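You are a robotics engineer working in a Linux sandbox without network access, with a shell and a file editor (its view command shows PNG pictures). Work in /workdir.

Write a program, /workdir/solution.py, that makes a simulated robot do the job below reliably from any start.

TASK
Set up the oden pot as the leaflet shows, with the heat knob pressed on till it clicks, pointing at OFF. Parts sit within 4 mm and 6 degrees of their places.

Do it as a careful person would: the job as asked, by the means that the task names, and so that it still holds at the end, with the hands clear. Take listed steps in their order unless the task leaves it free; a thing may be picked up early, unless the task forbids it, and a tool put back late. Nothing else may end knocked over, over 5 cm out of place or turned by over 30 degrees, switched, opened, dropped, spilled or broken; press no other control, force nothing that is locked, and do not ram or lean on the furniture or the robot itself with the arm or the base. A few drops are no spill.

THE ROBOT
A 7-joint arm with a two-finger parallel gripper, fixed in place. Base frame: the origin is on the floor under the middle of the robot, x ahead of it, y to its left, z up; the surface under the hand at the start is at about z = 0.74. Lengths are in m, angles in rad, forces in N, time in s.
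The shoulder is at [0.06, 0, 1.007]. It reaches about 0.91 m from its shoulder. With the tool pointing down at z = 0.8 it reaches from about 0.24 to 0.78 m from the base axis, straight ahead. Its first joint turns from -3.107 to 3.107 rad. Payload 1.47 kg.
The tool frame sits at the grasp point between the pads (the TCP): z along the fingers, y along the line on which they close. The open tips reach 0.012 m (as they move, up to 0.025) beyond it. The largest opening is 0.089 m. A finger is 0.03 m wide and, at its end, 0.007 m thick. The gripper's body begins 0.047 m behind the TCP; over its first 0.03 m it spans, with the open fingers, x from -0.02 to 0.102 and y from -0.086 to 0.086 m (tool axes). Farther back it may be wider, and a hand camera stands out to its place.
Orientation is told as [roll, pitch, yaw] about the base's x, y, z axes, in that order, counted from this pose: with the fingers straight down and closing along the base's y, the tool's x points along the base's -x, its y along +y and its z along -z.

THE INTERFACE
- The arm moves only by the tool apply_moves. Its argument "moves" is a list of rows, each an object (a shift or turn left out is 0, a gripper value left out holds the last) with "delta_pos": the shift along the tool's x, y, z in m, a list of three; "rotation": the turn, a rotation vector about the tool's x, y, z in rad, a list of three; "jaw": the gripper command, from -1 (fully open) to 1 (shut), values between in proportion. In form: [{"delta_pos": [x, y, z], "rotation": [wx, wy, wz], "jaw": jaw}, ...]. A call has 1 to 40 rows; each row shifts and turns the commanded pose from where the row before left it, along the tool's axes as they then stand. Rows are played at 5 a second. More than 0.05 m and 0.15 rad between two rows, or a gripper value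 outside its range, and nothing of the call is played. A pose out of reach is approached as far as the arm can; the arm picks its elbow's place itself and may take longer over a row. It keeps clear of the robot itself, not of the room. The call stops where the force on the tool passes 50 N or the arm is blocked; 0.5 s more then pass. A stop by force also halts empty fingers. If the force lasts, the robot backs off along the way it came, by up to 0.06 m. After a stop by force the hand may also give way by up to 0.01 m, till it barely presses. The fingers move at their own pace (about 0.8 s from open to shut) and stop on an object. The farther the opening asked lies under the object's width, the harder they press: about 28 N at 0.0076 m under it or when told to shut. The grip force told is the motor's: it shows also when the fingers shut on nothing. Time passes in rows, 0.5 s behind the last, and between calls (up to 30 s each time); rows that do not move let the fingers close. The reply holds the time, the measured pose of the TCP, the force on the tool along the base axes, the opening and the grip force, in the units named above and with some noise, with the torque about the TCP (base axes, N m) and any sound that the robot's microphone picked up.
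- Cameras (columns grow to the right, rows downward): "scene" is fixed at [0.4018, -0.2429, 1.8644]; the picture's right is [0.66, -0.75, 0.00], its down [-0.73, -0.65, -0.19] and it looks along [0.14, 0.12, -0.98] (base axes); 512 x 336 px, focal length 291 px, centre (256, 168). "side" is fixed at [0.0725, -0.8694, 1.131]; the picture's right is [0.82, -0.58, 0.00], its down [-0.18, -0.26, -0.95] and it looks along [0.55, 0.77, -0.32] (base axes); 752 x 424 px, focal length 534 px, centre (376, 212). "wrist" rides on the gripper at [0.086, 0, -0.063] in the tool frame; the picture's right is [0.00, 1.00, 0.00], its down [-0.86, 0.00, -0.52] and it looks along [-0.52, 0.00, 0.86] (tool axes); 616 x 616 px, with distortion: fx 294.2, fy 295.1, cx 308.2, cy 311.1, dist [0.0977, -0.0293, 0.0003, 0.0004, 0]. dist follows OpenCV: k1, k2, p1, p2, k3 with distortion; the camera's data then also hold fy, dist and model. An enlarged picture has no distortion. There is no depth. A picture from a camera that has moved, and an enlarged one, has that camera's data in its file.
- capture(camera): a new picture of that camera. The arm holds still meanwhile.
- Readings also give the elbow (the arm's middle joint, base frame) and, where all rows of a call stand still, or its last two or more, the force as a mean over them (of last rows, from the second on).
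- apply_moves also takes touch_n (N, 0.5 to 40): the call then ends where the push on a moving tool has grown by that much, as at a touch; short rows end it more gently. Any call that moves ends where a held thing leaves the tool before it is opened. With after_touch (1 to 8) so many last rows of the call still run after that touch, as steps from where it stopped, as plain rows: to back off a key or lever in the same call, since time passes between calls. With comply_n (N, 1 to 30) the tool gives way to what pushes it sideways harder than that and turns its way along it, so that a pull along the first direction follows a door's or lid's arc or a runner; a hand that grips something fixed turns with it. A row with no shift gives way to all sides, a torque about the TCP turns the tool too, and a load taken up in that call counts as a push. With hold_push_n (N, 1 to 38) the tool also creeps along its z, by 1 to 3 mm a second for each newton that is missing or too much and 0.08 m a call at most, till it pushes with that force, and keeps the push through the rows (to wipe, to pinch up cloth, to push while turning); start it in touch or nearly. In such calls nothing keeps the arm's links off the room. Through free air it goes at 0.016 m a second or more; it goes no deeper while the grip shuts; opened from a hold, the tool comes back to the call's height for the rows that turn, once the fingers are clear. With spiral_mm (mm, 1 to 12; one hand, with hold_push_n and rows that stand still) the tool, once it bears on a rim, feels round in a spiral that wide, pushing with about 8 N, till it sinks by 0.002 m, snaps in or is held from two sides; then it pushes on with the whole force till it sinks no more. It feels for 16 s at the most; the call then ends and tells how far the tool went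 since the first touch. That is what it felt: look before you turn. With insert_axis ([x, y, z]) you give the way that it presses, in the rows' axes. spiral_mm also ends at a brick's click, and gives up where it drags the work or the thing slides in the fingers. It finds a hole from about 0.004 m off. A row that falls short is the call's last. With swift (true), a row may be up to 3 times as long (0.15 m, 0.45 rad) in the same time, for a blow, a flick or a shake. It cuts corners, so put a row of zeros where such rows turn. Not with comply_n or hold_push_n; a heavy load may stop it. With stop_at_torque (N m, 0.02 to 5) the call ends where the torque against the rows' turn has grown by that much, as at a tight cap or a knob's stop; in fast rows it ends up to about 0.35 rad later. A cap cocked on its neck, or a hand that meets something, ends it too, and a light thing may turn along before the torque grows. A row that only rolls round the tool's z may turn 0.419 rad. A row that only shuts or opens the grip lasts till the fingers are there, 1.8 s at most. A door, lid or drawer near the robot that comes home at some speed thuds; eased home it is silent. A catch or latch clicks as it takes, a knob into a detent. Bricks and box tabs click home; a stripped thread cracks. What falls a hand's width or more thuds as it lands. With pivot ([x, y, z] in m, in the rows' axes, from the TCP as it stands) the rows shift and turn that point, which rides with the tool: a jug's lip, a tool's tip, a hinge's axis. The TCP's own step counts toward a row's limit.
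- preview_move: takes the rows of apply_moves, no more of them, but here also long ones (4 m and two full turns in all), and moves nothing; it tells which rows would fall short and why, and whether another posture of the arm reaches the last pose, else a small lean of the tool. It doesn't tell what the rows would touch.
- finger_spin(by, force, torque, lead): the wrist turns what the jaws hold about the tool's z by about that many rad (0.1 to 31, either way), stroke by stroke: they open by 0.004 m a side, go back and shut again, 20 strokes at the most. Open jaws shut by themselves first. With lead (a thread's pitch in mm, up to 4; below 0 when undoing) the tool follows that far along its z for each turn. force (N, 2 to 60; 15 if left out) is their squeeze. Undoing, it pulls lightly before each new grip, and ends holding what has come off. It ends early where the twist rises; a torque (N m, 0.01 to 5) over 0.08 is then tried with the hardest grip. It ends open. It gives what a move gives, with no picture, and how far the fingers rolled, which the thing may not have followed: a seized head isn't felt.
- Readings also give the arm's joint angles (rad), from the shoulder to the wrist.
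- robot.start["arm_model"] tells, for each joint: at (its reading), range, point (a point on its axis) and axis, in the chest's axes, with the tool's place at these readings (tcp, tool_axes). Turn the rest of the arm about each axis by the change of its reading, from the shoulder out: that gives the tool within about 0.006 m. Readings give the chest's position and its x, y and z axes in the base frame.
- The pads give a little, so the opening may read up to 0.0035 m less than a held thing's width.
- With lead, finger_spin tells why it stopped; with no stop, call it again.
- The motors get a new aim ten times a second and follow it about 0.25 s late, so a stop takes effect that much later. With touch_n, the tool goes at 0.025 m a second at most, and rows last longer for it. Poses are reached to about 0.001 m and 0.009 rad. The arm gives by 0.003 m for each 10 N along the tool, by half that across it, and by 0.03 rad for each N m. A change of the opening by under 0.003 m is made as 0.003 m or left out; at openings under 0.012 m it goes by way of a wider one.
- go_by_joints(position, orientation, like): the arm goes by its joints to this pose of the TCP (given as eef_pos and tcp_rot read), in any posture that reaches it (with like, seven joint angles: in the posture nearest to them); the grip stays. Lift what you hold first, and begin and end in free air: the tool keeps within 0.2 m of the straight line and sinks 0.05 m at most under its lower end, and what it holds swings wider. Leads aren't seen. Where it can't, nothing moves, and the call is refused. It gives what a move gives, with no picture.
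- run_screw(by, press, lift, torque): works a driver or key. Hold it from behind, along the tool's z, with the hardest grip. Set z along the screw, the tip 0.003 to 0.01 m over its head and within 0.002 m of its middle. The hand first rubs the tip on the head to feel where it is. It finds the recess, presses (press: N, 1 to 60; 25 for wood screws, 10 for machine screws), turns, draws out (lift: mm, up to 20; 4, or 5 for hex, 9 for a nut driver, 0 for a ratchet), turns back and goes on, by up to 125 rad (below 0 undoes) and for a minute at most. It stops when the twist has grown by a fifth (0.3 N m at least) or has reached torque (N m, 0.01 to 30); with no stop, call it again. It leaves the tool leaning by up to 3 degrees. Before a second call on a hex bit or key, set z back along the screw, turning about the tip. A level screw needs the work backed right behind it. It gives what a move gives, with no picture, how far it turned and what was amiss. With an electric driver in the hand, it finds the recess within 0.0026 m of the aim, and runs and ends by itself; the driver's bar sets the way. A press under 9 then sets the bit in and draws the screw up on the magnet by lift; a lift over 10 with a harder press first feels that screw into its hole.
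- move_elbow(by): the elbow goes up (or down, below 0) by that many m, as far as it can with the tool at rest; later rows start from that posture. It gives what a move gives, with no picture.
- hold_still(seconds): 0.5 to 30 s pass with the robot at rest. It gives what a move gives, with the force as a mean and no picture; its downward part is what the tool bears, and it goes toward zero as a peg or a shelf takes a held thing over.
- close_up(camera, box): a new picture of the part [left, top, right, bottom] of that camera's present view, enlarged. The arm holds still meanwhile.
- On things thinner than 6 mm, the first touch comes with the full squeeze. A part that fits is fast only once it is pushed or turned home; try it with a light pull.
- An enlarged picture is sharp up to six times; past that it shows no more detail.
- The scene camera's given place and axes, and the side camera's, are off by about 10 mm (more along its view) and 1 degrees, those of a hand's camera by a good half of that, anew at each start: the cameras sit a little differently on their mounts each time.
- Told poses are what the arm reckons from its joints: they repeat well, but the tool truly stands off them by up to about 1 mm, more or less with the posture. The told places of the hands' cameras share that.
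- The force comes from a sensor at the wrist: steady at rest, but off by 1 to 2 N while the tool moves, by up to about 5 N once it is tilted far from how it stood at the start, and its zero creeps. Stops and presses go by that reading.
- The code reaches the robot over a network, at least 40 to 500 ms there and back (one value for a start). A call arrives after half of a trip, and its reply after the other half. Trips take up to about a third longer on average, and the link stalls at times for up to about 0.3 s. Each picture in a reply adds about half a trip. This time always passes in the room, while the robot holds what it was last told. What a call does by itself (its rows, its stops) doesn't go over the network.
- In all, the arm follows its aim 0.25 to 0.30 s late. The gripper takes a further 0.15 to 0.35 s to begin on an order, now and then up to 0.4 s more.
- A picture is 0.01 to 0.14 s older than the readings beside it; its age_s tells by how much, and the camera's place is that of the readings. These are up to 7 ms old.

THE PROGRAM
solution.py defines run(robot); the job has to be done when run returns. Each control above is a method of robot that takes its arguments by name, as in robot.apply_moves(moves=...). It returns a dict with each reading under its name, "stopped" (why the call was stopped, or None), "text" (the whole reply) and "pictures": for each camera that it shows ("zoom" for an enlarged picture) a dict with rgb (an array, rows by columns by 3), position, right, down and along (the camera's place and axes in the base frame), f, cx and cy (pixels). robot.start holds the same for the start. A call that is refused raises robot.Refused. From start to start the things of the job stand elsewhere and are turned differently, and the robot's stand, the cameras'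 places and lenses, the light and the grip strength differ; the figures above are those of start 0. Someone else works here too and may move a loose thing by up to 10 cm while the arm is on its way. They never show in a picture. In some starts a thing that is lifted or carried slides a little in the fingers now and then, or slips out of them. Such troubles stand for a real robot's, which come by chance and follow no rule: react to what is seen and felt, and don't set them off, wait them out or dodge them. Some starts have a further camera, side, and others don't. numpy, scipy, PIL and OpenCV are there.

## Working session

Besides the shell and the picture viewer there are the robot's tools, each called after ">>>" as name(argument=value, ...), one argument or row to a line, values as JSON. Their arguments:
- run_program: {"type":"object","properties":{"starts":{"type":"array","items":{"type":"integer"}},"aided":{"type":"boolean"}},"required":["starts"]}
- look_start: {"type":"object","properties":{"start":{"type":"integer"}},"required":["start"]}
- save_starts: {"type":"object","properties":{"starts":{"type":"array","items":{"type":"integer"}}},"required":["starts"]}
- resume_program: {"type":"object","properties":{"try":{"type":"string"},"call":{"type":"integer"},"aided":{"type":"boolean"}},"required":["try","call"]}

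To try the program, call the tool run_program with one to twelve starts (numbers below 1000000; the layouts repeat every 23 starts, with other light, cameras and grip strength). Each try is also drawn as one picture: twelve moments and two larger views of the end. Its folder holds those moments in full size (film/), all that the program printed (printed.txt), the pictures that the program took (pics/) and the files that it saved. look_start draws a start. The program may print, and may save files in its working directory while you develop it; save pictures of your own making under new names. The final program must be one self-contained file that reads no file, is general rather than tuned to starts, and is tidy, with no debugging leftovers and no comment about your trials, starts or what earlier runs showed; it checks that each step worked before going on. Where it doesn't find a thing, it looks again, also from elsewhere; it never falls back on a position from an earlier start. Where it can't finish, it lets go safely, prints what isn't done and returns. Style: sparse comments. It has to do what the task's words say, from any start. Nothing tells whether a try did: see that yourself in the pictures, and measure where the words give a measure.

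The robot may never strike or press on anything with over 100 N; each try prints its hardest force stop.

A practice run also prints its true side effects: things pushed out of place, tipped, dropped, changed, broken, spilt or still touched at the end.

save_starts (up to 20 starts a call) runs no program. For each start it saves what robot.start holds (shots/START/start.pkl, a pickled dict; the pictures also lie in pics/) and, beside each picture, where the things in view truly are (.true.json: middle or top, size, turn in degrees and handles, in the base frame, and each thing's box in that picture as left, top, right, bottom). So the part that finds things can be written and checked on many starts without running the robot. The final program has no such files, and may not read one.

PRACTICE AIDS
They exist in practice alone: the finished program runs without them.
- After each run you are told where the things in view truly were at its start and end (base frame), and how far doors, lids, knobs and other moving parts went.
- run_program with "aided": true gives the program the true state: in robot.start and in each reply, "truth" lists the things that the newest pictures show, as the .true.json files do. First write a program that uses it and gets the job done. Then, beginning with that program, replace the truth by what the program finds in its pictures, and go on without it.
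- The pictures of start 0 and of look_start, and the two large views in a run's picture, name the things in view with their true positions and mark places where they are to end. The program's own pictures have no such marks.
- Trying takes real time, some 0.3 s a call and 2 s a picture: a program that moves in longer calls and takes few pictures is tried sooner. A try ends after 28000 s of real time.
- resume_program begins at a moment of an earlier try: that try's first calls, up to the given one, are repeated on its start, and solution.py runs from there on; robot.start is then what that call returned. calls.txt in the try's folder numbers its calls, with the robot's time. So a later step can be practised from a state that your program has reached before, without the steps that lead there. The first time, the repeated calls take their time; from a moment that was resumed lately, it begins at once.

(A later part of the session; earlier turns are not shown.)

```bash
cd /workdir/dev; cat src/d_view.py src/f_find.py; cat t11.py
```

```text
# ---------------------------------------------------------------- pictures

CAMERA = frame((0.0862, 0, -0.0637), np.array([[0, 1, 0], [-0.8556, 0, -0.5177], [-0.5177, 0, 0.8556]]).T)
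BINS = 8
WIDE = (0.007, 0.005, 0.003, 0.002, 0.001)


def nudge(step):
    return frame(step[:3], turn(step[3:]))


class View:
    """A picture of the hand camera. The mount correction is shared by all views and changes in place."""

    def __init__(self, picture, mount, tool, width):
        self.mount, self.tool, self.width = mount, tool, width
        axes = np.array([picture['right'], picture['down'], picture['along']]).T
        self.told = frame(picture['position'], Rotation.from_matrix(axes).as_matrix())
        self.lens = np.array([[picture['f'], 0, picture['cx'] - 0.5],
                              [0, picture.get('fy', picture['f']), picture['cy'] - 0.5], [0, 0, 1]])
        self.rgb = np.ascontiguousarray(picture['rgb'])
        if picture.get('dist') is not None:
            bent, self.lens = self.lens, self.lens @ np.diag([1.06, 1.06, 1])
            maps = cv2.initUndistortRectifyMap(bent, np.array(picture['dist'], float), None, self.lens,
                                               self.rgb.shape[1::-1], cv2.CV_32FC1)
            self.rgb = cv2.remap(self.rgb, *maps, cv2.INTER_CUBIC, borderMode=cv2.BORDER_REPLICATE)
        self.size = np.array(self.rgb.shape[1::-1])
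        self.image = cv2.GaussianBlur(np.sqrt(self.rgb.astype(np.float32) + 8), (0, 0), 0.8)
        self.cached = None

    def clues(self, table):
        self.cached = self.cached or Clues(self, table)
        return self.cached

    def camera(self):
        return self.told @ nudge(self.mount)

    def matrix(self):
        return self.lens @ inverse(self.camera())[:3]

    def project(self, points):
        matrix = self.matrix()
        pixels = points @ matrix[:, :3].T + matrix[:, 3]
        return pixels[..., :2] / np.maximum(pixels[..., 2:], 0.01)

    def shown(self, kind, pose, others):
        """The edge points of a thing that nothing hides in this picture."""
        eye = self.camera()[:3, 3]
        edges = kind.edges[facing(kind.edges, apply(inverse(pose), eye))]
        pixels = self.project(apply(pose, edges[:, :3]))
        edges = edges[((pixels > 6) & (pixels < self.size - 6)).all(1)]
        covers = [(pose, kind.solids, -0.001), (self.tool, finger_solids(self.width), 0.001)]
        for place, solids, margin in covers + [(other.pose, other.kind.solids, 0.0005) for other in others]:
            there, points = apply(inverse(place), eye), apply(inverse(place) @ pose, edges[:, :3])
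            edges = edges[~np.any([solid.hides(there, points, margin) for solid in solids], axis=0)]
        return edges

    def trace(self, edges, pose, span):
        """Seeks each edge across its course. Gives the planes of sight through the finds, and their contrast."""
        points = apply(pose, edges[:, :3])
        pixels = self.project(points)
        course = unit(self.project(points + 1e-4 * edges[:, 3:6] @ pose[:3, :3].T) - pixels)
        across = course[:, ::-1] * [1, -1]
        reach = np.clip(span * self.lens[0, 0] / apply(inverse(self.camera()), points)[:, 2], 1.5, 24)[:, None]
        steps = np.arange(-np.ceil(reach.max()) - 2, np.ceil(reach.max()) + 2.1, 0.5)
        grid = (pixels[:, None, None] + steps[:, None, None] * across[:, None, None]
                + np.arange(-2, 3)[:, None] * course[:, None, None]).astype(np.float32).reshape(len(points), -1, 2)
        profile = cv2.remap(self.image, grid[..., 0], grid[..., 1], cv2.INTER_LINEAR, borderMode=cv2.BORDER_REPLICATE)
        profile = profile.reshape(len(points), -1, 5, 3).mean(2)
        slope = np.linalg.norm(profile[:, 2:] - profile[:, :-2], axis=2)
        left, middle, right, steps = slope[:, :-2], slope[:, 1:-1], slope[:, 2:], steps[2:-2]
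        merit = ((middle >= left) & (middle > right)) * middle / (middle + 1) * np.exp(-(steps / reach) ** 2) * (abs(steps) <= reach)
        best = np.arange(len(points)), merit.argmax(1)
        offset = steps[best[1]] + 0.25 * (left - right)[best] / np.minimum((left - 2 * middle + right)[best], -1e-6)
        lines = np.c_[across, -(across * pixels).sum(1) - offset]
        return unit(lines @ self.lens), middle[best] * (merit[best] > 0)


Sight = namedtuple('Sight', 'view points planes contrast')


def sights_of(kind, pose, views, others, span):
    shown = [(view, view.shown(kind, pose, others)) for view in views]
    return [Sight(view, edges[:, :3], *view.trace(edges, pose, span)) for view, edges in shown if len(edges) > 5]


def misses(sight, pose):
    """How far the model's points lie from the edges found, and how far they may."""
    local = apply(inverse(sight.view.camera()) @ pose, sight.points)
    return (local * sight.planes).sum(1), 0.0002 + 0.5 * local[:, 2] / sight.view.lens[0, 0], local


def adjust(pose, sights, prior, freedom, span, mount_freedom=None):
    """Moves a pose onto the edges found. freedom is a frame and the six spreads of the prior in it."""
    axes, spreads = freedom
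    for _ in range(5):
        away = inverse(axes) @ pose @ inverse(prior) @ axes
        weights = 1 / np.r_[spreads, np.full(6, 1e-9) if mount_freedom is None else mount_freedom] ** 2
        normal = np.diag(weights)
        pull = -weights * np.r_[away[:3, 3], rotvec(away), sights[0].view.mount * (mount_freedom is not None)]
        for sight in sights:
            miss, noise, local = misses(sight, pose)
            to_axes = inverse(axes) @ sight.view.camera()
            planes = sight.planes @ to_axes[:3, :3].T
            slopes = np.c_[planes, np.cross(apply(to_axes, local), planes), -sight.planes, np.cross(sight.planes, local)]
            trust = np.clip(sight.contrast / 0.5 - 0.3, 0, 1) / (1 + (miss / (0.6 * noise + 0.2 * span)) ** 2) ** 2
            trust *= min(1, 40 / len(miss)) / noise ** 2
            normal += slopes.T @ (trust[:, None] * slopes)
            pull -= slopes.T @ (trust * miss)
        step = np.linalg.solve(normal, pull)
        pose = axes @ nudge(step[:6]) @ inverse(axes) @ pose
        if mount_freedom is not None:
            sights[0].view.mount += step[6:]
    return straight(pose)


def fit(kind, pose, views, others, freedom, prior=None, spans=(0.003, 0.002, 0.0012, 0.0008), mount_freedom=None):
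    """The pose that best matches the edges, and the share of the visible edges that it explains."""
    prior = pose if prior is None else prior
    for span in spans:
        sights = sights_of(kind, pose, views, others, span)
        if not sights:
            return pose, 0.0
        pose = adjust(pose, sights, prior, freedom, span, mount_freedom)
    hits = [(abs(miss) < 1.5 * noise) & (sight.contrast > 0.3) for sight in sights for miss, noise, _ in [misses(sight, pose)]]
    return pose, np.concatenate(hits).sum() / (sum(map(len, hits)) + 10)


# ---------------------------------------------------------------- searching

def shades(view):
    """Warmth, greenness and brightness of each pixel."""
    red, green, blue = np.log(view.image ** 2 + 4).transpose(2, 0, 1)
    return np.dstack([red - blue, green - (red + blue) / 2, (red + green + blue) / 3])


def table_shade(views):
    """The table is the bluest thing in sight."""
    pixels = np.vstack([shades(view)[:400:4, ::4].reshape(-1, 3) for view in views])
    return np.median(pixels[pixels[:, 0] < np.percentile(pixels[:, 0], 15) + 0.07], axis=0)


class Clues:
    """The colours and edges in a picture that the known things do not explain."""
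    COARSE = 4

    def __init__(self, view, table):
        self.view = view
        shade = shades(view)
        bare = abs(shade[..., 0] - table[0]) < 0.07
        shade -= np.float32([*table[:2], np.median(shade[..., 2][bare]) if bare.mean() > 0.02 else table[2]])
        outside = ((np.maximum(np.float32(low) - shade, shade - np.float32(high)) / np.float32([0.1, 0.03, 0.25])).max(2)
                   for low, high in COLOURS.values())
        self.all_colours = np.dstack([(100 - 200 * distance.clip(0, 1)).astype(np.int8) for distance in outside])
        dx, dy = [cv2.Sobel(view.image, cv2.CV_32F, *order) * 12.5 for order in ((1, 0), (0, 1))]
        self.all_edges = cv2.Canny(dx.astype(np.int16), dy.astype(np.int16), 16, 32, L2gradient=True) > 0
        self.course = (np.arctan2(2 * (dx * dy).sum(2), (dx * dx - dy * dy).sum(2)) / 2 + PI / 2) * BINS / PI

    def besides(self, others):
        """Sets aside what these things and the hand hide or explain."""
        view, step = self.view, self.COARSE
        columns, rows = np.meshgrid(*[np.arange(step / 2, size + step / 2, step) for size in view.size])
        rays = (np.c_[columns.ravel(), rows.ravel(), np.ones(rows.size)] @ np.linalg.inv(view.lens).T).astype(np.float32)
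        self.colours, edges = self.all_colours.copy(), self.all_edges.astype(np.uint8)
        self.depth = np.where(rows > 0.92 * view.size[1], 0, np.inf)
        for thing in [None] + list(others):
            pose, solids = (thing.pose, thing.kind.solids) if thing else (view.tool, finger_solids(view.width))
            camera = (inverse(pose) @ view.camera()).astype(np.float32)
            depth = np.min([solid.distances(camera[:3, 3], rays @ camera[:3, :3].T) for solid in solids], axis=0)
            depth = cv2.erode(depth.reshape(rows.shape), np.ones((1, 1) if thing else (5, 5)))
            self.depth = np.minimum(self.depth, depth)
            if thing and np.isfinite(depth).any():
                covered = np.isfinite(depth).repeat(step, 0).repeat(step, 1)[:view.size[1], :view.size[0]]
                for tint in set(thing.kind.tints):
                    self.colours[covered, tint] = np.minimum(self.colours[covered, tint], 0)
                shown = view.shown(thing.kind, pose, [other for other in others if other is not thing])
                ends = view.project(apply(pose, shown[:, None, :3] + np.array([[-0.003], [0.003]]) * shown[:, None, 3:6]))
                cv2.polylines(edges, list(ends.round().astype(np.int32)), False, 0, 3)
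        near = [(edges > 0) & (abs(wrap(self.course - k - 0.5, BINS)) < 1.0) for k in range(BINS)]
        self.gaps = np.dstack([cv2.convertScaleAbs(cv2.distanceTransform((~mask).astype(np.uint8), cv2.DIST_L2, 3), alpha=3)
                               for mask in near])
        return self

    def locate(self, rows, poses):
        """Pixel, depth and visibility of model points, for many poses at once."""
        matrices = (self.view.matrix() @ poses).astype(np.float32)
        x, y, depth = (matrices[:, :, :3] @ rows[:, :3].T.astype(np.float32) + matrices[:, :, 3:]).transpose(1, 0, 2)
        depth = np.maximum(depth, 0.01)
        x, y, (width, height) = x / depth, y / depth, self.view.size
        column, row = (x + 0.5).clip(0, width - 1).astype(int), (y + 0.5).clip(0, height - 1).astype(int)
        eyes = np.einsum('nji,nj->ni', poses[:, :3, :3], self.view.camera()[:3, 3] - poses[:, :3, 3])
        seen = (x > 2) & (x < width - 3) & (y > 2) & (y < height - 3) & facing(rows, eyes)
        return matrices, x, y, column, row, depth, seen & (depth < self.depth[row // self.COARSE, column // self.COARSE] + 0.004)

    def bare(self, spots):
        """Which of these points show the table."""
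        *_, column, row, _, seen = self.locate(np.c_[spots, np.tile(dots([(0, 0)], 0)[0, 3:], (len(spots), 1))], np.eye(4)[None])
        return (seen & (self.colours[row, column, 0] > 50))[0]

    def colour_score(self, kind, poses):
        if not len(kind.paint):
            return np.zeros(len(poses))
        *_, column, row, _, seen = self.locate(kind.paint, poses)
        votes = self.colours[row, column, kind.tints] * seen / 100
        means = np.array([votes[:, group].sum(1) / (0.7 * seen[:, group].sum(1) + 0.3 * group.sum())
                          for tint in set(kind.tints) for group in [kind.tints == tint]])
        return (means.mean(0) + means.min(0)) / 2

    def edge_score(self, kind, poses, slack, count):
        sketch = kind.sketch[:count]
        matrices, x, y, column, row, depth, seen = self.locate(sketch, poses)
        dx, dy, dz = (matrices[:, :, :3] @ sketch[:, 3:6].T.astype(np.float32)).transpose(1, 0, 2)
        course = np.floor(np.arctan2(dy - y * dz, dx - x * dz) * (BINS / PI)).astype(int) % BINS
        hits = np.exp(-(self.gaps[row, column, course] / (3.6 + 3 * slack * self.view.lens[0, 0] / depth)) ** 2)
        return ((hits - 0.35) * seen).sum(1) / (0.65 * (0.7 * seen.sum(1) + 0.15 * len(sketch)))


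def score(kind, poses, clues, slack, count=200):
    """How well poses agree with the pictures, by colour and by so many edge points."""
    return np.concatenate([sum(0.5 * clue.colour_score(kind, part) + clue.edge_score(kind, part, slack, count) for clue in clues)
                           for part in np.array_split(poses, len(poses) * count // 200000 + 1)])


def uprights(kind, spots, yaws=None):
    """Poses on the spots, turned every way."""
    if yaws is None:
        yaws = np.arange(0, kind.period or 0.01, min(0.3, 0.016 / kind.radius))
    poses = np.tile([upright(0, 0, 0, yaw) for yaw in yaws], (len(spots), 1, 1))
    poses[:, :3, 3] = np.repeat(spots, len(yaws), axis=0)
    return poses


def tumbled(kind, spots, yaw, relief):
    """Poses in which a thing may have come to rest over the spots."""
    def sometimes(share, spread):
        return RANDOM.normal(0, spread, count) * (RANDOM.random(count) < share)

    count, poses = len(spots), np.tile(np.eye(4, dtype=np.float32), (len(spots), 1, 1))
    roll = RANDOM.integers(0, kind.sides + 1, count) * PI / 2 + sometimes(0.5, 0.5 if kind.sides else 0.25)
    yaws = yaw + RANDOM.integers(0, 2, count) * PI + sometimes(0.8, 0.1) + sometimes(0.6, PI)
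    spin = RANDOM.uniform(0, 2 * PI, count) if kind.round else RANDOM.integers(0, 1 + (kind is BASKET), count) * PI / 2
    turns = Rotation.from_euler('xyz', np.c_[roll, sometimes(0.3, 0.25), yaws]) * Rotation.from_rotvec(np.outer(spin, UP))
    poses[:, :3, :3] = turns.as_matrix()
    poses[:, :2, 3] = spots - poses[:, :2, 2] * kind.height / 2
    feelers = np.c_[kind.skin, np.ones(len(kind.skin))][RANDOM.permutation(len(kind.skin))[:100]].astype(np.float32)
    for part in np.array_split(poses, count // 3000 + 1):
        part[:, 2, 3] = -relief.gap(feelers @ part[:, :3].transpose(0, 2, 1))
    return poses


def leaders(kind, poses, scores, count):
    """The best poses that differ from each other."""
    order = np.argsort(-scores)[:40 * count]
    marks = np.einsum('nij,mj->nmi', poses[order, :3], [[kind.radius / 2, 0, 0, 1], [0, 0, kind.height, 1]]).reshape(-1, 6)
    free, kept = np.ones(len(order), bool), []
    while free.any() and len(kept) < count:
        kept.append(free.argmax())
        free &= np.linalg.norm(marks - marks[kept[-1]], axis=1) > 0.012
    return poses[order[kept]]


def search(kind, poses, clues, pivot, loose, step, count):
    """Sifts rough poses and shakes the best ones into place. loose marks how they may move about the pivot."""
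    if len(poses) > 20000:
        poses = poses[np.argsort(-score(kind, poses, clues, 1.5 * step, 40))[:20000]]
    poses = leaders(kind, poses, score(kind, poses, clues, step), count)
    sizes = np.abs(apply(inverse(pivot), kind.skin)).max(0)
    sway = loose * np.r_[1, 1, 1, 1 / np.maximum(sizes[[[1, 2], [0, 2], [0, 1]]].max(1), 0.025)]
    for slack in np.geomspace(step, 0.001, 8 if loose.sum() < 6 else 16):
        shakes = RANDOM.normal(size=(len(poses), 60, 6)) * RANDOM.uniform(0.2, 1, (len(poses), 60, 1)) * slack * sway
        shakes[:, 0] = 0
        tries = (poses @ pivot)[:, None] @ nudges(shakes) @ inverse(pivot)
        scores = score(kind, tries.reshape(-1, 4, 4), clues, slack).reshape(-1, 60)
        poses = tries[np.arange(len(poses)), scores.argmax(1)]
    return [straight(pose) for pose in leaders(kind, poses, scores.max(1), 4)]


def nudges(steps):
    moves = np.tile(np.eye(4), steps.shape[:-1] + (1, 1))
    moves[..., :3, :3] = Rotation.from_rotvec(steps[..., 3:].reshape(-1, 3)).as_matrix().reshape(moves[..., :3, :3].shape)
    moves[..., :3, 3] = steps[..., :3]
    return moves


def rested(kind, pose, relief):
    """The pose laid level on what is under it; None if it leans, or if nothing is known to bear it."""
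    up = pose[2, :3]
    ways = np.array([UP, -UP, unit(up * [1, 1, 0])] if kind.round else [*np.eye(3), *-np.eye(3)])
    way = ways[np.argmax(ways @ up)]
    if way @ up < np.cos(0.13):
        return None
    twist = unit(np.cross(way, up)) * np.arccos(min(way @ up, 1))
    pose = pose @ kind.middle @ frame(R=turn(twist)) @ inverse(kind.middle)
    points = apply(pose, np.vstack([solid.skin(0.004) for solid in kind.solids]))
    foot = points[:, 2].min()
    heights = relief.under(points[points[:, 2] < foot + 0.001])
    heights = heights[abs(heights - foot) < 0.006]
    return shifted(pose, z=float(heights.max()) - foot) if len(heights) else None


class Match(namedtuple('Match', 'score quality pose')):
    """score sums up the views' colours and edges; quality is the share of the edges that fit exactly."""

    def merit(self):
        return min(self.score, 4 * self.quality) + 2 * self.quality


NOTHING = Match(0, 0, None)
LEVEL = np.array([0.02, 0.02, 1e-5, 1e-5, 1e-5, 0.3])
SLOTTED = np.array([0.02, 0.004, 0.0005, 0.07, 0.002, 0.02])
FREE = np.array([0.02, 0.02, 0.02, 0.3, 0.3, 0.3])


def match(kind, poses, views, others, table, spreads=LEVEL, step=0.008, count=24):
    """The best pose for a thing in the views, beginning from rough ones."""
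    def fitted(pose, axes=None, freedom=spreads):
        pose, quality = fit(kind, pose, views, others, (pose @ pivot if axes is None else axes, freedom))
        return Match(score(kind, pose[None], clues, 0.0007)[0], quality, pose)

    clues, loose = [view.clues(table).besides(others) for view in views], spreads > np.repeat([0.001, 0.015], 3)
    pivot = kind.middle if loose.all() else np.eye(4)
    best = max(map(fitted, search(kind, poses, clues, pivot, loose, step, count)), key=Match.merit)
    if best.quality < 0.8:
        near = [best.pose @ frame(sign * 0.003 * way) for way in np.eye(3)[loose[:3]] for sign in (1, -1)]
        best = max([best, *map(fitted, near)], key=Match.merit)
    if loose.all():
        if kind.sides == 2:
            best = max(best, fitted(best.pose @ kind.rolled(PI)), key=Match.merit)
        level = rested(kind, best.pose, Relief(others, 0))
        if level is not None:
            level = fitted(level, frame((level @ pivot)[:3, 3]), LEVEL)
            best = level if level.quality > best.quality - 0.06 else best
    return best


def scatter(kind, pose, reach, step=0.006):
    """Poses on a level grid round a pose, turned every way."""
    offsets = np.arange(-reach, reach + 1e-6, step)
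    spots = pose[:3, 3] + [[x, y, 0] for x in offsets for y in offsets]
    return uprights(kind, spots, None if kind.period else [0.0]) @ frame(R=about_z(yaw_of(pose)))


def fit_mount(pose, wide, enlarged, table):
    """Corrects the camera's mount until all views agree about the heater. Gives the heater's match."""
    sights, spreads = [], np.r_[[0.007] * 3, [0.012] * 3]
    for view in wide:
        found = match(HEATER, scatter(HEATER, pose, 0.024, 0.012), [view], [], table, FREE * [1, 1, 1, 0.04, 0.04, 1], count=6)
        if found.quality > 0.5:
            sights += sights_of(HEATER, found.pose, [view], [], 0.001)
    if len(sights) < 3:
        return Match(0, 0, pose)
    for span in (0.1, 0.03, 0.01, 0.003):
        pose = adjust(pose, sights, pose, (pose, LEVEL), span, spreads)
    pose, quality = fit(HEATER, pose, enlarged, [], (pose, LEVEL), spans=(0.003, 0.002, 0.001, 0.001), mount_freedom=spreads)
    return Match(len(sights), quality, pose)
from lib import *
import lib
lib.note=note=lambda *a:None
half=int(sys.argv[2]); KN={k.name:k for k in KINDS+[LEAFLET]}
def make(run):
    P=load(run); e=[e for e in P if 'world' in e and e['world'][1][1] is not None and e['world'][3][1] is not None][0]
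    r=types.SimpleNamespace(start=pickle.load(open(glob.glob('/workdir/shots/*/start.pkl')[0],'rb')))
    job=Job(r)
    for t,(n,p) in zip(job.things,e['world']): t.pose=p
    job.map_table([view(x,e['mount']) for x in P[:3]])
    return job
def lay(kind,xy,R,job,thing):
    T=frame((*xy,0),R)@inverse(kind.middle); pts=apply(T,np.vstack([s.skin(.004) for s in kind.solids]))
    return shifted(T,z=-Relief(job.around(thing),0).gap(pts))
def chain(job,thing,name):
    t0=time.time(); out=[]
    for k in range(7):
        g,place,final=job.plan(thing)
        if g is None:
            try: p=job.plan_push(thing)
            except Stuck: out.append('NONE'); break
            thing.pose=shifted(thing.pose,*p.shift); out.append('push%s'%(p.shift[:2]*1000).round()); continue
        a,b=to_polar(g.tool),to_polar(place@inverse(g.hold))
        out.append('OK' if final else 'f%d s%.0f %.1f>%.1f t%.0f'%(g.grip.floor,np.degrees(g.grip.side),np.hypot(*a[3:5]),np.hypot(*b[3:5]),np.degrees(tilt_of(place))))
        if final: break
        thing.pose=place
    print(name,'|'.join(out),'%.0fs'%(time.time()-t0),flush=True)
for run in ['015_start2','015_start5','015_start9','015_start10'][half::2]:
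    job=make(run); P=job.parts; print(run)
    k=job.knob; xy=k.pose[:2,3].copy()
    for nm,R in (('knob side',about_z(1)@turn([PI/2,0,0])),('knob side2',about_z(2.5)@turn([PI/2,0,0])),('knob inverted',turn([PI,0,0]))):
        k.pose=lay(KNOB,xy,R,job,k); chain(job,k,nm)
    for t in P[:2]: t.pose=job.place_of(t); t.placed=True
    S=job.stand.pose; L=P[2]
    if sys.argv[1]!='round':
        L.pose=lay(LONG,(.5,.42),about_z(.4)@turn([PI/2,0,0]),job,L); chain(job,L,'long flat')
        L.pose=S@frame((0,.024,.041),turn([np.radians(47),0,0]))@inverse(LONG.middle); chain(job,L,'long lean47')
        L.pose=S@frame((0,.062,.017),turn([np.radians(-125),0,0]))@inverse(LONG.middle); chain(job,L,'long outward')
        L.pose=S@frame((0,.09,.0015),turn([np.radians(-90),0,0]))@inverse(LONG.middle); chain(job,L,'long flat outward')
        L.pose=job.place_of(L); L.placed=True
        A,B=P[3],P[4]
        B.pose=S@frame((0,-.036,.01),turn([.14,0,0]))
        A.pose=S@frame((0,-.033,.05),turn([np.radians(24),0,0]))@inverse(SHORT.middle); chain(job,A,'short lean24')
        A.pose=S@frame((0,-.02,.043),turn([np.radians(47),0,0]))@inverse(SHORT.middle); chain(job,A,'short lean47')
        A.pose=S@frame((0,.028,.0255),turn([np.radians(-90),0,0]))@inverse(SHORT.middle); chain(job,A,'short flat on stand')
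        A.pose=lay(SHORT,(.45,.4),about_z(1.4)@turn([-PI/2,0,0]),job,A); chain(job,A,'short flat')
    for t in P[2:5]: t.pose=job.place_of(t); t.placed=True
    for t in P[5:]:
        if t.kind.sides:
            xy=t.pose[:2,3].copy()
            for yaw in (0.3,2,4):
                t.pose=lay(t.kind,xy,about_z(yaw)@turn([PI/2,0,0]),job,t); chain(job,t,'%s side r%.2f'%(t.kind.name,np.hypot(*xy)))
        t.pose=job.place_of(t); t.placed=True
```

```bash
cd /workdir; cat dev/n.sh dev/t12.py; grep -n -i "push\|stuck\|not done" runs/020_start17/dev.txt | cut -c1-220; grep -n -i "push" runs/020_start19/dev.txt | head -4 | cut -c1-220; ls runs | tail -30; df -h /workdir | tail -1
```

```text
# short notes of a run: n.sh run [from] [to]
grep -v -E 'heater: pot s0.00 q0.[5-9]|refit s0.00 q0.[5-9]|refit s0.00 q0.00|: error |lower h|: press |confirm s0.00 q0.[6-9]|: rival|: find s[0-9.]* q0.[6-9]' /workdir/runs/$1/dev.txt | awk -F/ -v a=${2:-0} -v b=${3:-9999} '{n=$1; sub(/^ +!! /,"",n); n=n+0; if (n>=a && n<=b) print}' | sed -E 's/ +/ /g; s/s0.00 //; s/; the commanded pose is now the measured one//' | cut -c1-${4:-165}
from lib import *
L=pickle.load(open('/workdir/runs/'+sys.argv[1]+'/log.pkl','rb'))
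for e in L[int(sys.argv[2])-1:int(sys.argv[3])]:
    s='%d %s '%(e['n'],e['call'])
    if 'eef_pos' in e: s+='t%.1f p%s r%s f%s tq%s w%.1f %s'%(e['t'],(np.array(e['eef_pos'])*1000).round(1),np.array(e['tcp_rot']),np.array(e['force']),np.array(e['ft_torque']),e['width']*1000,(e['stopped'] or '')[:60])
    for t in e.get('truth',[]):
        if t['name'] in sys.argv[4:]: s+=' | %s %s y%.0f t%.0f'%(t['name'][:6],(np.array(t['centre'])*1000).round(0),t['yaw'],t['tilt'])
    print(s)
61:222/59 long divider: push [-0.02 -0.    0.  ] from [ 0.62  0.42  0.77  0.   -0.2   1.25]
63:245/65 long divider: push [-0.02 -0.    0.  ] from [ 0.61  0.42  0.77  0.01 -0.2  -0.36]
110:479/127 short divider: push [ 0.01 -0.02  0.  ] from [ 0.63  0.56  0.77  0.    0.   -1.87]
112:not done (the hand cannot get at it where it lies): short divider, tofu basket, pierced lid, plain lid, sake warmer, mustard pot
88:312/77 short divider: push [ 0.   -0.02  0.  ] from [ 0.6   0.39  0.79 -0.03 -0.2  -0.22]
90:333/83 short divider: push [ 0.   -0.02  0.  ] from [ 0.6   0.39  0.79 -0.03 -0.2  -0.21]
92:356/89 short divider: push [ 0.   -0.02  0.  ] from [ 0.6   0.39  0.79 -0.03 -0.2  -0.21]
95:381/95 short divider: push [ 0.   -0.02  0.  ] from [ 0.6   0.39  0.79 -0.03 -0.2  -0.21]
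015_start10
015_start2
015_start3
015_start5
015_start6
015_start9
016_start10
016_start2
016_start3
016_start5
016_start8
016_start9
017_start11
017_start12
017_start13
017_start6
018_start12
018_start3
019_start14
019_start15
020_start16
020_start17
020_start18
020_start19
/dev/vda        252G  2.9G   79G   4% /
```

```bash
cd /workdir/dev; python t12.py 020_start17 478 496 "short divider" | cut -c1-260; python t12.py 020_start17 221 245 "long divider" | cut -c1-260;  python t12.py 020_start19 311 334 "short divider" | cut -c1-260
```

```text
478 capture  | short  [534.  24. 796.] y100 t0 | short  [617. 240. 741.] y-75 t90
479 close_up  | short  [534.  24. 796.] y100 t0 | short  [617. 240. 741.] y-75 t90
480 apply_moves t1043.2 p[601.6 230.9 827.4] r[-0.    0.   -1.23] f[ 0.5  0.1 -0.4] tq[-0.03  0.08  0.01] w0.0  | short  [534.  24. 796.] y100 t0 | short  [617. 240. 741.] y-75 t90
481 apply_moves t1049.8 p[590.2 335.1 827.2] r[0.   0.   1.83] f[0.4 0.2 0.1] tq[-0.04  0.06  0.01] w0.0  | short  [534.  24. 796.] y100 t0 | short  [617. 240. 741.] y-75 t90
482 apply_moves t1051.1 p[590.1 335.  827.2] r[0.   0.   1.83] f[0.7 0.4 0. ] tq[-0.07  0.1   0.01] w0.0  | short  [534.  24. 796.] y100 t0 | short  [617. 240. 741.] y-75 t90
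483 apply_moves t1052.3 p[590.2 334.9 826.1] r[0.   0.   1.83] f[ 0.7  0.1 -0.1] tq[-0.03  0.11  0.02] w0.0  | short  [534.  24. 796.] y100 t0 | short  [617. 240. 741.] y-75 t90
484 apply_moves t1053.8 p[590.6 335.  786.2] r[0.   0.   1.83] f[1.  0.4 0.1] tq[-0.08  0.15  0.02] w0.0  | short  [534.  24. 796.] y100 t0 | short  [617. 240. 741.] y-75 t90
485 apply_moves t1056.4 p[590.6 335.5 764.5] r[0.   0.   1.83] f[ 0.6 -0.1  0.6] tq[-0.01  0.09  0.02] w0.0 stopped in row 6: the force on the tool changed by as much a | short  [534.  24. 796.] y100 t0 | short  [617. 240. 741.] y-75 t90
486 apply_moves t1057.6 p[590.6 335.5 764.5] r[0.   0.   1.83] f[0.6 0.2 0.4] tq[-0.05  0.09  0.01] w0.0  | short  [534.  24. 796.] y100 t0 | short  [617. 240. 741.] y-75 t90
487 apply_moves t1059.9 p[597.9 307.7 764.4] r[0.   0.   1.83] f[ 1.   0.3 -0.1] tq[-0.06  0.14  0.01] w0.0  | short  [534.  24. 796.] y100 t0 | short  [622. 220. 741.] y-75 t90
488 apply_moves t1061.2 p[596.5 312.3 764.3] r[0.   0.   1.83] f[0.5 0.3 0. ] tq[-0.06  0.07  0.02] w0.0  | short  [534.  24. 796.] y100 t0 | short  [622. 220. 741.] y-75 t90
489 apply_moves t1062.5 p[596.2 312.4 779.1] r[0.   0.   1.83] f[ 0.3  0.3 -0.6] tq[-0.06  0.05  0.02] w0.0  | short  [534.  24. 796.] y100 t0 | short  [622. 220. 741.] y-75 t90
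490 apply_moves t1064.8 p[603.3 220.  827.2] r[-0.    0.    2.02] f[0.4 0.6 0.1] tq[-0.1   0.08  0.  ] w0.0  | short  [534.  24. 796.] y100 t0 | short  [622. 220. 741.] y-75 t90
491 apply_moves t1066.0 p[603.1 220.  826.9] r[-0.    0.    2.02] f[ 0.4  0.2 -0.2] tq[-0.05  0.08  0.01] w0.0  | short  [534.  24. 796.] y100 t0 | short  [622. 220. 741.] y-75 t90
492 capture  | short  [534.  24. 796.] y100 t0 | short  [622. 220. 741.] y-75 t90
493 close_up  | short  [534.  24. 796.] y100 t0 | short  [622. 220. 741.] y-75 t90
494 apply_moves t1071.7 p[530.6 185.9 823.9] r[ 0.    0.3  -2.76] f[ 0.5  0.3 -0.2] tq[-0.04  0.04  0.02] w0.0  | short  [534.  24. 796.] y100 t0 | short  [622. 220. 741.] y-75 t90
495 apply_moves t1073.0 p[530.8 186.1 823.9] r[ 0.    0.3  -2.76] f[ 0.5  0.2 -0.1] tq[-0.04  0.06  0.03] w0.0  | short  [534.  24. 796.] y100 t0 | short  [622. 220. 741.] y-75 t90
496 capture  | short  [534.  24. 796.] y100 t0 | short  [622. 220. 741.] y-75 t90
221 capture  | long d [586. 251. 741.] y-84 t90
222 close_up  | long d [586. 251. 741.] y-84 t90
223 apply_moves t492.0 p[561.1 268.1 873.4] r[ 0.    0.   -1.19] f[0.1 0.4 0.1] tq[-0.07  0.01  0.01] w0.0  | long d [586. 251. 741.] y-84 t90
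224 apply_moves t494.8 p[625.9 252.9 828. ] r[ 0.18  0.07 -1.46] f[ 0.   0.6 -0.4] tq[-0.09 -0.02  0.  ] w0.0  | long d [586. 251. 741.] y-84 t90
225 apply_moves t496.1 p[625.8 253.  828.2] r[ 0.19  0.07 -1.46] f[-0.1  0.4  0. ] tq[-0.05 -0.02  0.  ] w0.0  | long d [586. 251. 741.] y-84 t90
226 apply_moves t497.6 p[625.6 253.4 788.4] r[ 0.18  0.07 -1.46] f[-0.2  0.4  0.2] tq[-0.06 -0.04  0.  ] w0.0  | long d [586. 251. 741.] y-84 t90
227 apply_moves t499.8 p[625.8 252.7 766. ] r[ 0.19  0.07 -1.46] f[-0.1  0.5  0.1] tq[-0.07 -0.02  0.  ] w0.0  | long d [586. 251. 741.] y-84 t90
228 apply_moves t501.1 p[625.6 252.7 766. ] r[ 0.19  0.07 -1.46] f[0.1 0.5 0. ] tq[-0.07  0.    0.01] w0.0  | long d [586. 251. 741.] y-84 t90
229 apply_moves t503.2 p[597.7 250.3 766.5] r[ 0.19  0.07 -1.46] f[0.4 0.2 0.1] tq[-0.02  0.01  0.01] w0.0  | long d [567. 250. 741.] y-86 t90
230 apply_moves t504.6 p[602.5 250.7 766.1] r[ 0.18  0.07 -1.46] f[-0.1  0.2 -0.2] tq[-0.03 -0.03  0.01] w0.0  | long d [567. 250. 741.] y-86 t90
231 apply_moves t506.1 p[602.3 251.2 781.7] r[ 0.18  0.07 -1.46] f[0.3 0.3 0. ] tq[-0.05  0.03  0.02] w0.0  | long d [567. 250. 741.] y-86 t90
232 apply_moves t512.4 p[559.1 229.  874. ] r[0.   0.   2.11] f[ 0.3  0.5 -0.1] tq[-0.08  0.04  0.01] w0.0  | long d [567. 250. 741.] y-86 t90
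233 apply_moves t513.6 p[559.3 229.  874. ] r[0.   0.   2.11] f[0.3 0.7 0. ] tq[-0.11  0.04  0.02] w0.0  | long d [567. 250. 741.] y-86 t90
234 apply_moves t514.8 p[558.7 230.  873. ] r[-0.01  0.    2.11] f[0.4 0.4 0.1] tq[-0.06  0.05  0.01] w0.0  | long d [567. 250. 741.] y-86 t90
235 capture  | long d [567. 250. 741.] y-86 t90
236 close_up  | long d [567. 250. 741.] y-86 t90
237 apply_moves t520.5 p[471.2 208.1 875.8] r[ 0.    0.31 -2.67] f[-0.1  0.5 -0.1] tq[-0.05 -0.04  0.  ] w0.0  | long d [567. 250. 741.] y-86 t90
238 apply_moves t521.8 p[471.4 207.9 875.4] r[ 0.    0.3  -2.67] f[ 0.1  0.3 -0.1] tq[-0.03 -0.01  0.01] w0.0  | long d [567. 250. 741.] y-86 t90
239 apply_moves t523.0 p[472.3 208.6 876.5] r[ 0.    0.3  -2.67] f[0.  0.4 0. ] tq[-0.06 -0.03  0.  ] w0.0  | long d [567. 250. 741.] y-86 t90
240 capture  | long d [567. 250. 741.] y-86 t90
241 close_up  | long d [567. 250. 741.] y-86 t90
242 apply_moves t528.8 p[540.7 266.4 873.5] r[ 0.    0.   -1.17] f[0.3 0.2 0.1] tq[-0.05  0.03  0.  ] w0.0  | long d [567. 250. 741.] y-86 t90
243 apply_moves t530.0 p[540.6 266.2 873.7] r[ 0.    0.01 -1.17] f[0.1 0.3 0.3] tq[-0.04  0.01  0.01] w0.0  | long d [567. 250. 741.] y-86 t90
244 capture  | long d [567. 250. 741.] y-86 t90
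245 close_up  | long d [567. 250. 741.] y-86 t90
311 capture  | short  [625. 136. 756.] y-80 t121 | short  [420.  90. 796.] y131 t0
312 close_up  | short  [625. 136. 756.] y-80 t121 | short  [420.  90. 796.] y131 t0
313 apply_moves t562.5 p[637.7 156.5 877. ] r[ 0.    0.   -1.41] f[-0.6  0.8 -1. ] tq[-0.13 -0.07  0.  ] w0.0  | short  [625. 136. 756.] y-80 t121 | short  [420.  90. 796.] y131 t0
314 apply_moves t566.5 p[615.  229.7 847.5] r[-0.01  0.2  -2.97] f[-0.3  0.8 -0.9] tq[-0.13 -0.07 -0.02] w0.0  | short  [625. 136. 756.] y-80 t121 | short  [420.  90. 796.] y131 t0
315 apply_moves t567.4 p[615.2 229.6 847.8] r[-0.01  0.2  -2.97] f[-0.3  0.6 -0.9] tq[-0.09 -0.07 -0.01] w0.0  | short  [625. 136. 756.] y-80 t121 | short  [420.  90. 796.] y131 t0
316 apply_moves t568.8 p[615.6 229.5 806.9] r[-0.01  0.2  -2.97] f[-0.3  0.9 -0.8] tq[-0.13 -0.06 -0.02] w0.0  | short  [625. 136. 756.] y-80 t121 | short  [420.  90. 796.] y131 t0
317 apply_moves t570.7 p[615.4 229.7 785.2] r[-0.01  0.2  -2.97] f[-0.2  0.7 -1.3] tq[-0.11 -0.06 -0.02] w0.0  | short  [625. 136. 756.] y-80 t121 | short  [420.  90. 796.] y131 t0
318 apply_moves t571.6 p[615.3 229.7 785.2] r[-0.01  0.2  -2.97] f[-0.6  0.7 -1.2] tq[-0.1  -0.11 -0.02] w0.0  | short  [625. 136. 756.] y-80 t121 | short  [420.  90. 796.] y131 t0
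319 apply_moves t573.6 p[619.9 202.1 785.7] r[-0.01  0.2  -2.97] f[-0.5  1.  -1. ] tq[-0.14 -0.09 -0.03] w0.0  | short  [626. 135. 755.] y-80 t119 | short  [420.  90. 796.] y131 t0
320 apply_moves t574.5 p[619.7 207.  785.9] r[-0.01  0.2  -2.97] f[-0.4  0.7 -1. ] tq[-0.11 -0.08 -0.03] w0.0  | short  [626. 135. 755.] y-80 t119 | short  [420.  90. 796.] y131 t0
321 apply_moves t575.4 p[619.2 207.6 800.7] r[-0.01  0.2  -2.97] f[-0.4  0.8 -0.9] tq[-0.1  -0.08 -0.03] w0.0  | short  [626. 135. 755.] y-80 t119 | short  [420.  90. 796.] y131 t0
322 apply_moves t579.6 p[633.2 160.3 850.1] r[0.   0.   1.84] f[-0.1  0.6 -1.2] tq[-0.1  -0.02  0.  ] w0.0  | short  [626. 135. 755.] y-80 t119 | short  [420.  90. 796.] y131 t0
323 apply_moves t580.5 p[633.2 160.5 850. ] r[0.   0.   1.84] f[-0.5  0.8 -0.9] tq[-0.12 -0.08  0.  ] w0.0  | short  [626. 135. 755.] y-80 t119 | short  [420.  90. 796.] y131 t0
324 capture  | short  [626. 135. 755.] y-80 t119 | short  [420.  90. 796.] y131 t0
325 close_up  | short  [626. 135. 755.] y-80 t119 | short  [420.  90. 796.] y131 t0
326 apply_moves t585.5 p[574.5 103.8 889.1] r[-0.    0.2  -2.95] f[-0.9  0.7 -1.2] tq[-0.11 -0.15 -0.04] w0.0  | short  [626. 135. 755.] y-80 t119 | short  [420.  90. 796.] y131 t0
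327 apply_moves t586.4 p[574.7 103.8 889. ] r[-0.    0.2  -2.95] f[-0.6  0.7 -1. ] tq[-0.1  -0.1  -0.03] w0.0  | short  [626. 135. 755.] y-80 t119 | short  [420.  90. 796.] y131 t0
328 capture  | short  [626. 135. 755.] y-80 t119 | short  [420.  90. 796.] y131 t0
329 close_up  | short  [626. 135. 755.] y-80 t119 | short  [420.  90. 796.] y131 t0
330 apply_moves t590.9 p[642.5 136.9 877.7] r[ 0.    0.   -1.44] f[-0.6  0.7 -1. ] tq[-0.11 -0.08  0.  ] w0.0  | short  [626. 135. 755.] y-80 t119 | short  [420.  90. 796.] y131 t0
331 apply_moves t591.8 p[642.7 136.9 878.4] r[ 0.    0.   -1.44] f[-0.4  0.5 -1.1] tq[-0.08 -0.05  0.  ] w0.0  | short  [626. 135. 755.] y-80 t119 | short  [420.  90. 796.] y131 t0
332 capture  | short  [626. 135. 755.] y-80 t119 | short  [420.  90. 796.] y131 t0
333 close_up  | short  [626. 135. 755.] y-80 t119 | short  [420.  90. 796.] y131 t0
334 apply_moves t609.2 p[642.6 136.9 878.3] r[ 0.    0.   -1.44] f[-0.6  0.6 -0.7] tq[-0.1  -0.08  0.  ] w0.0  | short  [626. 135. 755.] y-80 t119 | short  [420.  90. 796.] y131 t0
```

```bash
cd /workdir; grep -H "slipped\|left the tool" runs/01[0-7]*/dev.txt runs/00*/dev.txt 2>/dev/null | cut -c1-200 | head -50; cat dev/t13.py; cat dev/ed.py
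```

```text
runs/015_start6/dev.txt:   !! 51 apply_moves None stopped in row 15: the held thing left the tool; the commanded pose is now the measured one
runs/015_start6/dev.txt:51/17 heat knob: TROUBLE it slipped out of the fingers
runs/016_start10/dev.txt:51/17 long divider: it slipped out of the fingers
runs/016_start10/dev.txt:78/23 short divider: it slipped out of the fingers
runs/016_start10/dev.txt:105/29 tofu basket: it slipped out of the fingers
runs/016_start10/dev.txt:133/35 sake warmer: it slipped out of the fingers
runs/016_start2/dev.txt:53/17 long divider: it slipped out of the fingers
runs/016_start2/dev.txt:78/23 short divider: it slipped out of the fingers
runs/016_start2/dev.txt:106/29 tofu basket: it slipped out of the fingers
runs/016_start2/dev.txt:133/35 sake warmer: it slipped out of the fingers
runs/016_start3/dev.txt:52/17 long divider: it slipped out of the fingers
runs/016_start3/dev.txt:79/23 short divider: it slipped out of the fingers
runs/016_start3/dev.txt:111/31 sake warmer: it slipped out of the fingers
runs/016_start5/dev.txt:72/21 long divider: it slipped out of the fingers
runs/016_start5/dev.txt:97/27 short divider: it slipped out of the fingers
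runs/016_start5/dev.txt:130/35 sake warmer: it slipped out of the fingers
runs/016_start8/dev.txt:50/17 long divider: it slipped out of the fingers
runs/016_start9/dev.txt:49/17 long divider: it slipped out of the fingers
runs/016_start9/dev.txt:80/25 sake warmer: it slipped out of the fingers
runs/017_start12/dev.txt:   !! 306 apply_moves None stopped in row 11: the held thing left the tool; the commanded pose is now the measured one
runs/017_start12/dev.txt:306/77 plain lid: TROUBLE it slipped out of the fingers
runs/017_start6/dev.txt:   !! 158 apply_moves None stopped in row 5: the held thing left the tool; the commanded pose is now the measured one
runs/017_start6/dev.txt:158/41 short divider: TROUBLE it slipped out of the fingers
# when did things move (truth) + short rows
from lib import *
L=pickle.load(open('/workdir/runs/'+sys.argv[1]+'/log.pkl','rb')); last={}
for e in L:
    for k in e:
        if k.startswith('out of'): print(e['n'],e[k],e['joint angles'],to_polar(tool_of(e)))
    for t in e.get('truth',[]):
        if t['name'] in sys.argv[2:]:
            c=np.array(t['centre'])*1000
            if t['name'] not in last or np.abs(c-last[t['name']]).max()>1.1: print(e['n'],e['call'],t['name'],c,t['yaw'],t['tilt']); last[t['name']]=c
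def sub(f,a,b,n=1):
    s=open('/workdir/dev/src/'+f).read(); assert s.count(a)>=1,(f,a); assert n!=1 or s.count(a)==1,(f,a,s.count(a)); open('/workdir/dev/src/'+f,'w').write(s.replace(a,b))
def between(f,a,b,new):
    s=open('/workdir/dev/src/'+f).read(); i=s.index(a); j=s.index(b,i) if b else len(s); open('/workdir/dev/src/'+f,'w').write(s[:i]+new+s[j:])
```

```bash
cd /workdir/dev; python t12.py 015_start6 49 52 "heat knob" | cut -c1-220; python t12.py 017_start12 304 307 "plain lid" | cut -c1-220; python t12.py 017_start6 156 159 "short divider" | cut -c1-260; cd ..; sh dev/n.sh 020_start16 | grep -n -i "unwind\|short\b.*fell\|TROUBLE" | head -12
```

```text
49 apply_moves t91.2 p[ 474.7 -523.6  768.6] r[-0.    0.01  3.02] f[ 0.2  0.3 -0.1] tq[-0.03  0.04 -0.01] w33.5  | heat k [ 474. -524.  750.] y67 t0
50 apply_moves t92.6 p[ 474.  -524.2  784.2] r[-0.    0.01  3.02] f[ 0.1  0.3 -0.4] tq[-0.05  0.01 -0.01] w33.5  | heat k [ 474. -524.  766.] y67 t0
51 apply_moves t96.3 p[ 511.  -381.2  857.8] r[0.   0.   2.63] f[ 0.   0.1 -0.3] tq[-0.01  0.02 -0.01] w0.0 stopped in row 15: the held thing left the tool; the command | heat k [ 554. -531.  751.] y119 t179
52 apply_moves t98.2 p[ 511.3 -381.1  857.8] r[0.   0.   2.63] f[ 0.2  0.2 -0.2] tq[-0.03  0.04 -0.01] w54.8  | heat k [ 550. -534.  750.] y116 t180
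304 apply_moves t459.1 p[ 646.1 -340.1  819. ] r[0.01 0.01 3.05] f[-0.3  0.4 -1.5] tq[-0.07 -0.06  0.  ] w11.9  | plain  [ 651. -341.  779.] y-6 t0
305 apply_moves t459.9 p[ 646.1 -340.4  819.4] r[0.01 0.01 3.05] f[-0.3  0.5 -1.6] tq[-0.08 -0.06  0.  ] w11.9  | plain  [ 651. -341.  779.] y-6 t0
306 apply_moves t462.6 p[ 558.5 -165.9  876.9] r[ 0.01  0.01 -2.92] f[-0.6  0.2 -0.4] tq[-0.04 -0.1   0.  ] w0.0 stopped in row 11: the held thing left the tool; the command | plain  [ 580. -236.  758.] y28 t0
307 apply_moves t463.6 p[ 558.7 -165.7  876.9] r[ 0.    0.01 -2.92] f[-0.4  0.3 -0.4] tq[-0.05 -0.07  0.01] w0.0  | plain  [ 580. -236.  758.] y28 t0
156 apply_moves t273.2 p[690.3 246.1 805.7] r[ 0.   -0.   -1.28] f[0.7 0.1 0.3] tq[-0.05  0.04  0.01] w2.7  | short  [670. 196. 778.] y-73 t4 | short  [703. 206. 778.] y-73 t0
157 apply_moves t274.5 p[690.  246.2 819.8] r[-0.   -0.   -1.28] f[ 0.3  0.4 -0.9] tq[-0.03  0.05  0.02] w2.7  | short  [670. 196. 778.] y-73 t4 | short  [702. 206. 792.] y-73 t0
158 apply_moves t276.1 p[687.3 246.  911.1] r[ 0.   -0.   -1.28] f[0.1 0.5 0.2] tq[-0.09  0.03  0.02] w0.0 stopped in row 5: the held thing left the tool; the commande | short  [670. 196. 778.] y-73 t4 | short  [702. 208. 778.] y-73 t1
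159 apply_moves t277.1 p[687.1 245.8 910.8] r[ 0.   -0.   -1.28] f[ 0.3  0.3 -0.2] tq[-0.06  0.06  0.01] w0.0  | short  [670. 196. 778.] y-73 t4 | short  [701. 208. 778.] y-73 t0
9:50/17 heat knob: TROUBLE forced drop
16:69/22 oden heater: unwind [ 0.54 0.27 -1.13 1.3 0.25 1.72 -0.17]
29:149/37 inner pan: TROUBLE forced drop
42:211/50 long divider: TROUBLE forced drop
48:245/60 oden heater: unwind [ 0.53 0.23 -1. 1.31 0.19 1.7 -0.13]
57:310/75 oden heater: unwind [ 2.09 -0.54 -1.57 1.29 -0.56 1.82 0.37]
58:312/75 long divider: TROUBLE the arm fell short
61:330/81 oden heater: unwind [ 2.11 -0.61 -1.5 1.26 -0.63 1.86 0.42]
62:332/81 long divider: TROUBLE the arm fell short
65:350/87 oden heater: unwind [ 2.12 -0.7 -1.39 1.26 -0.74 1.91 0.48]
66:352/87 long divider: TROUBLE the arm fell short
69:372/93 oden heater: unwind [ 2.12 -0.66 -1.44 1.26 -0.7 1.9 0.45]
```

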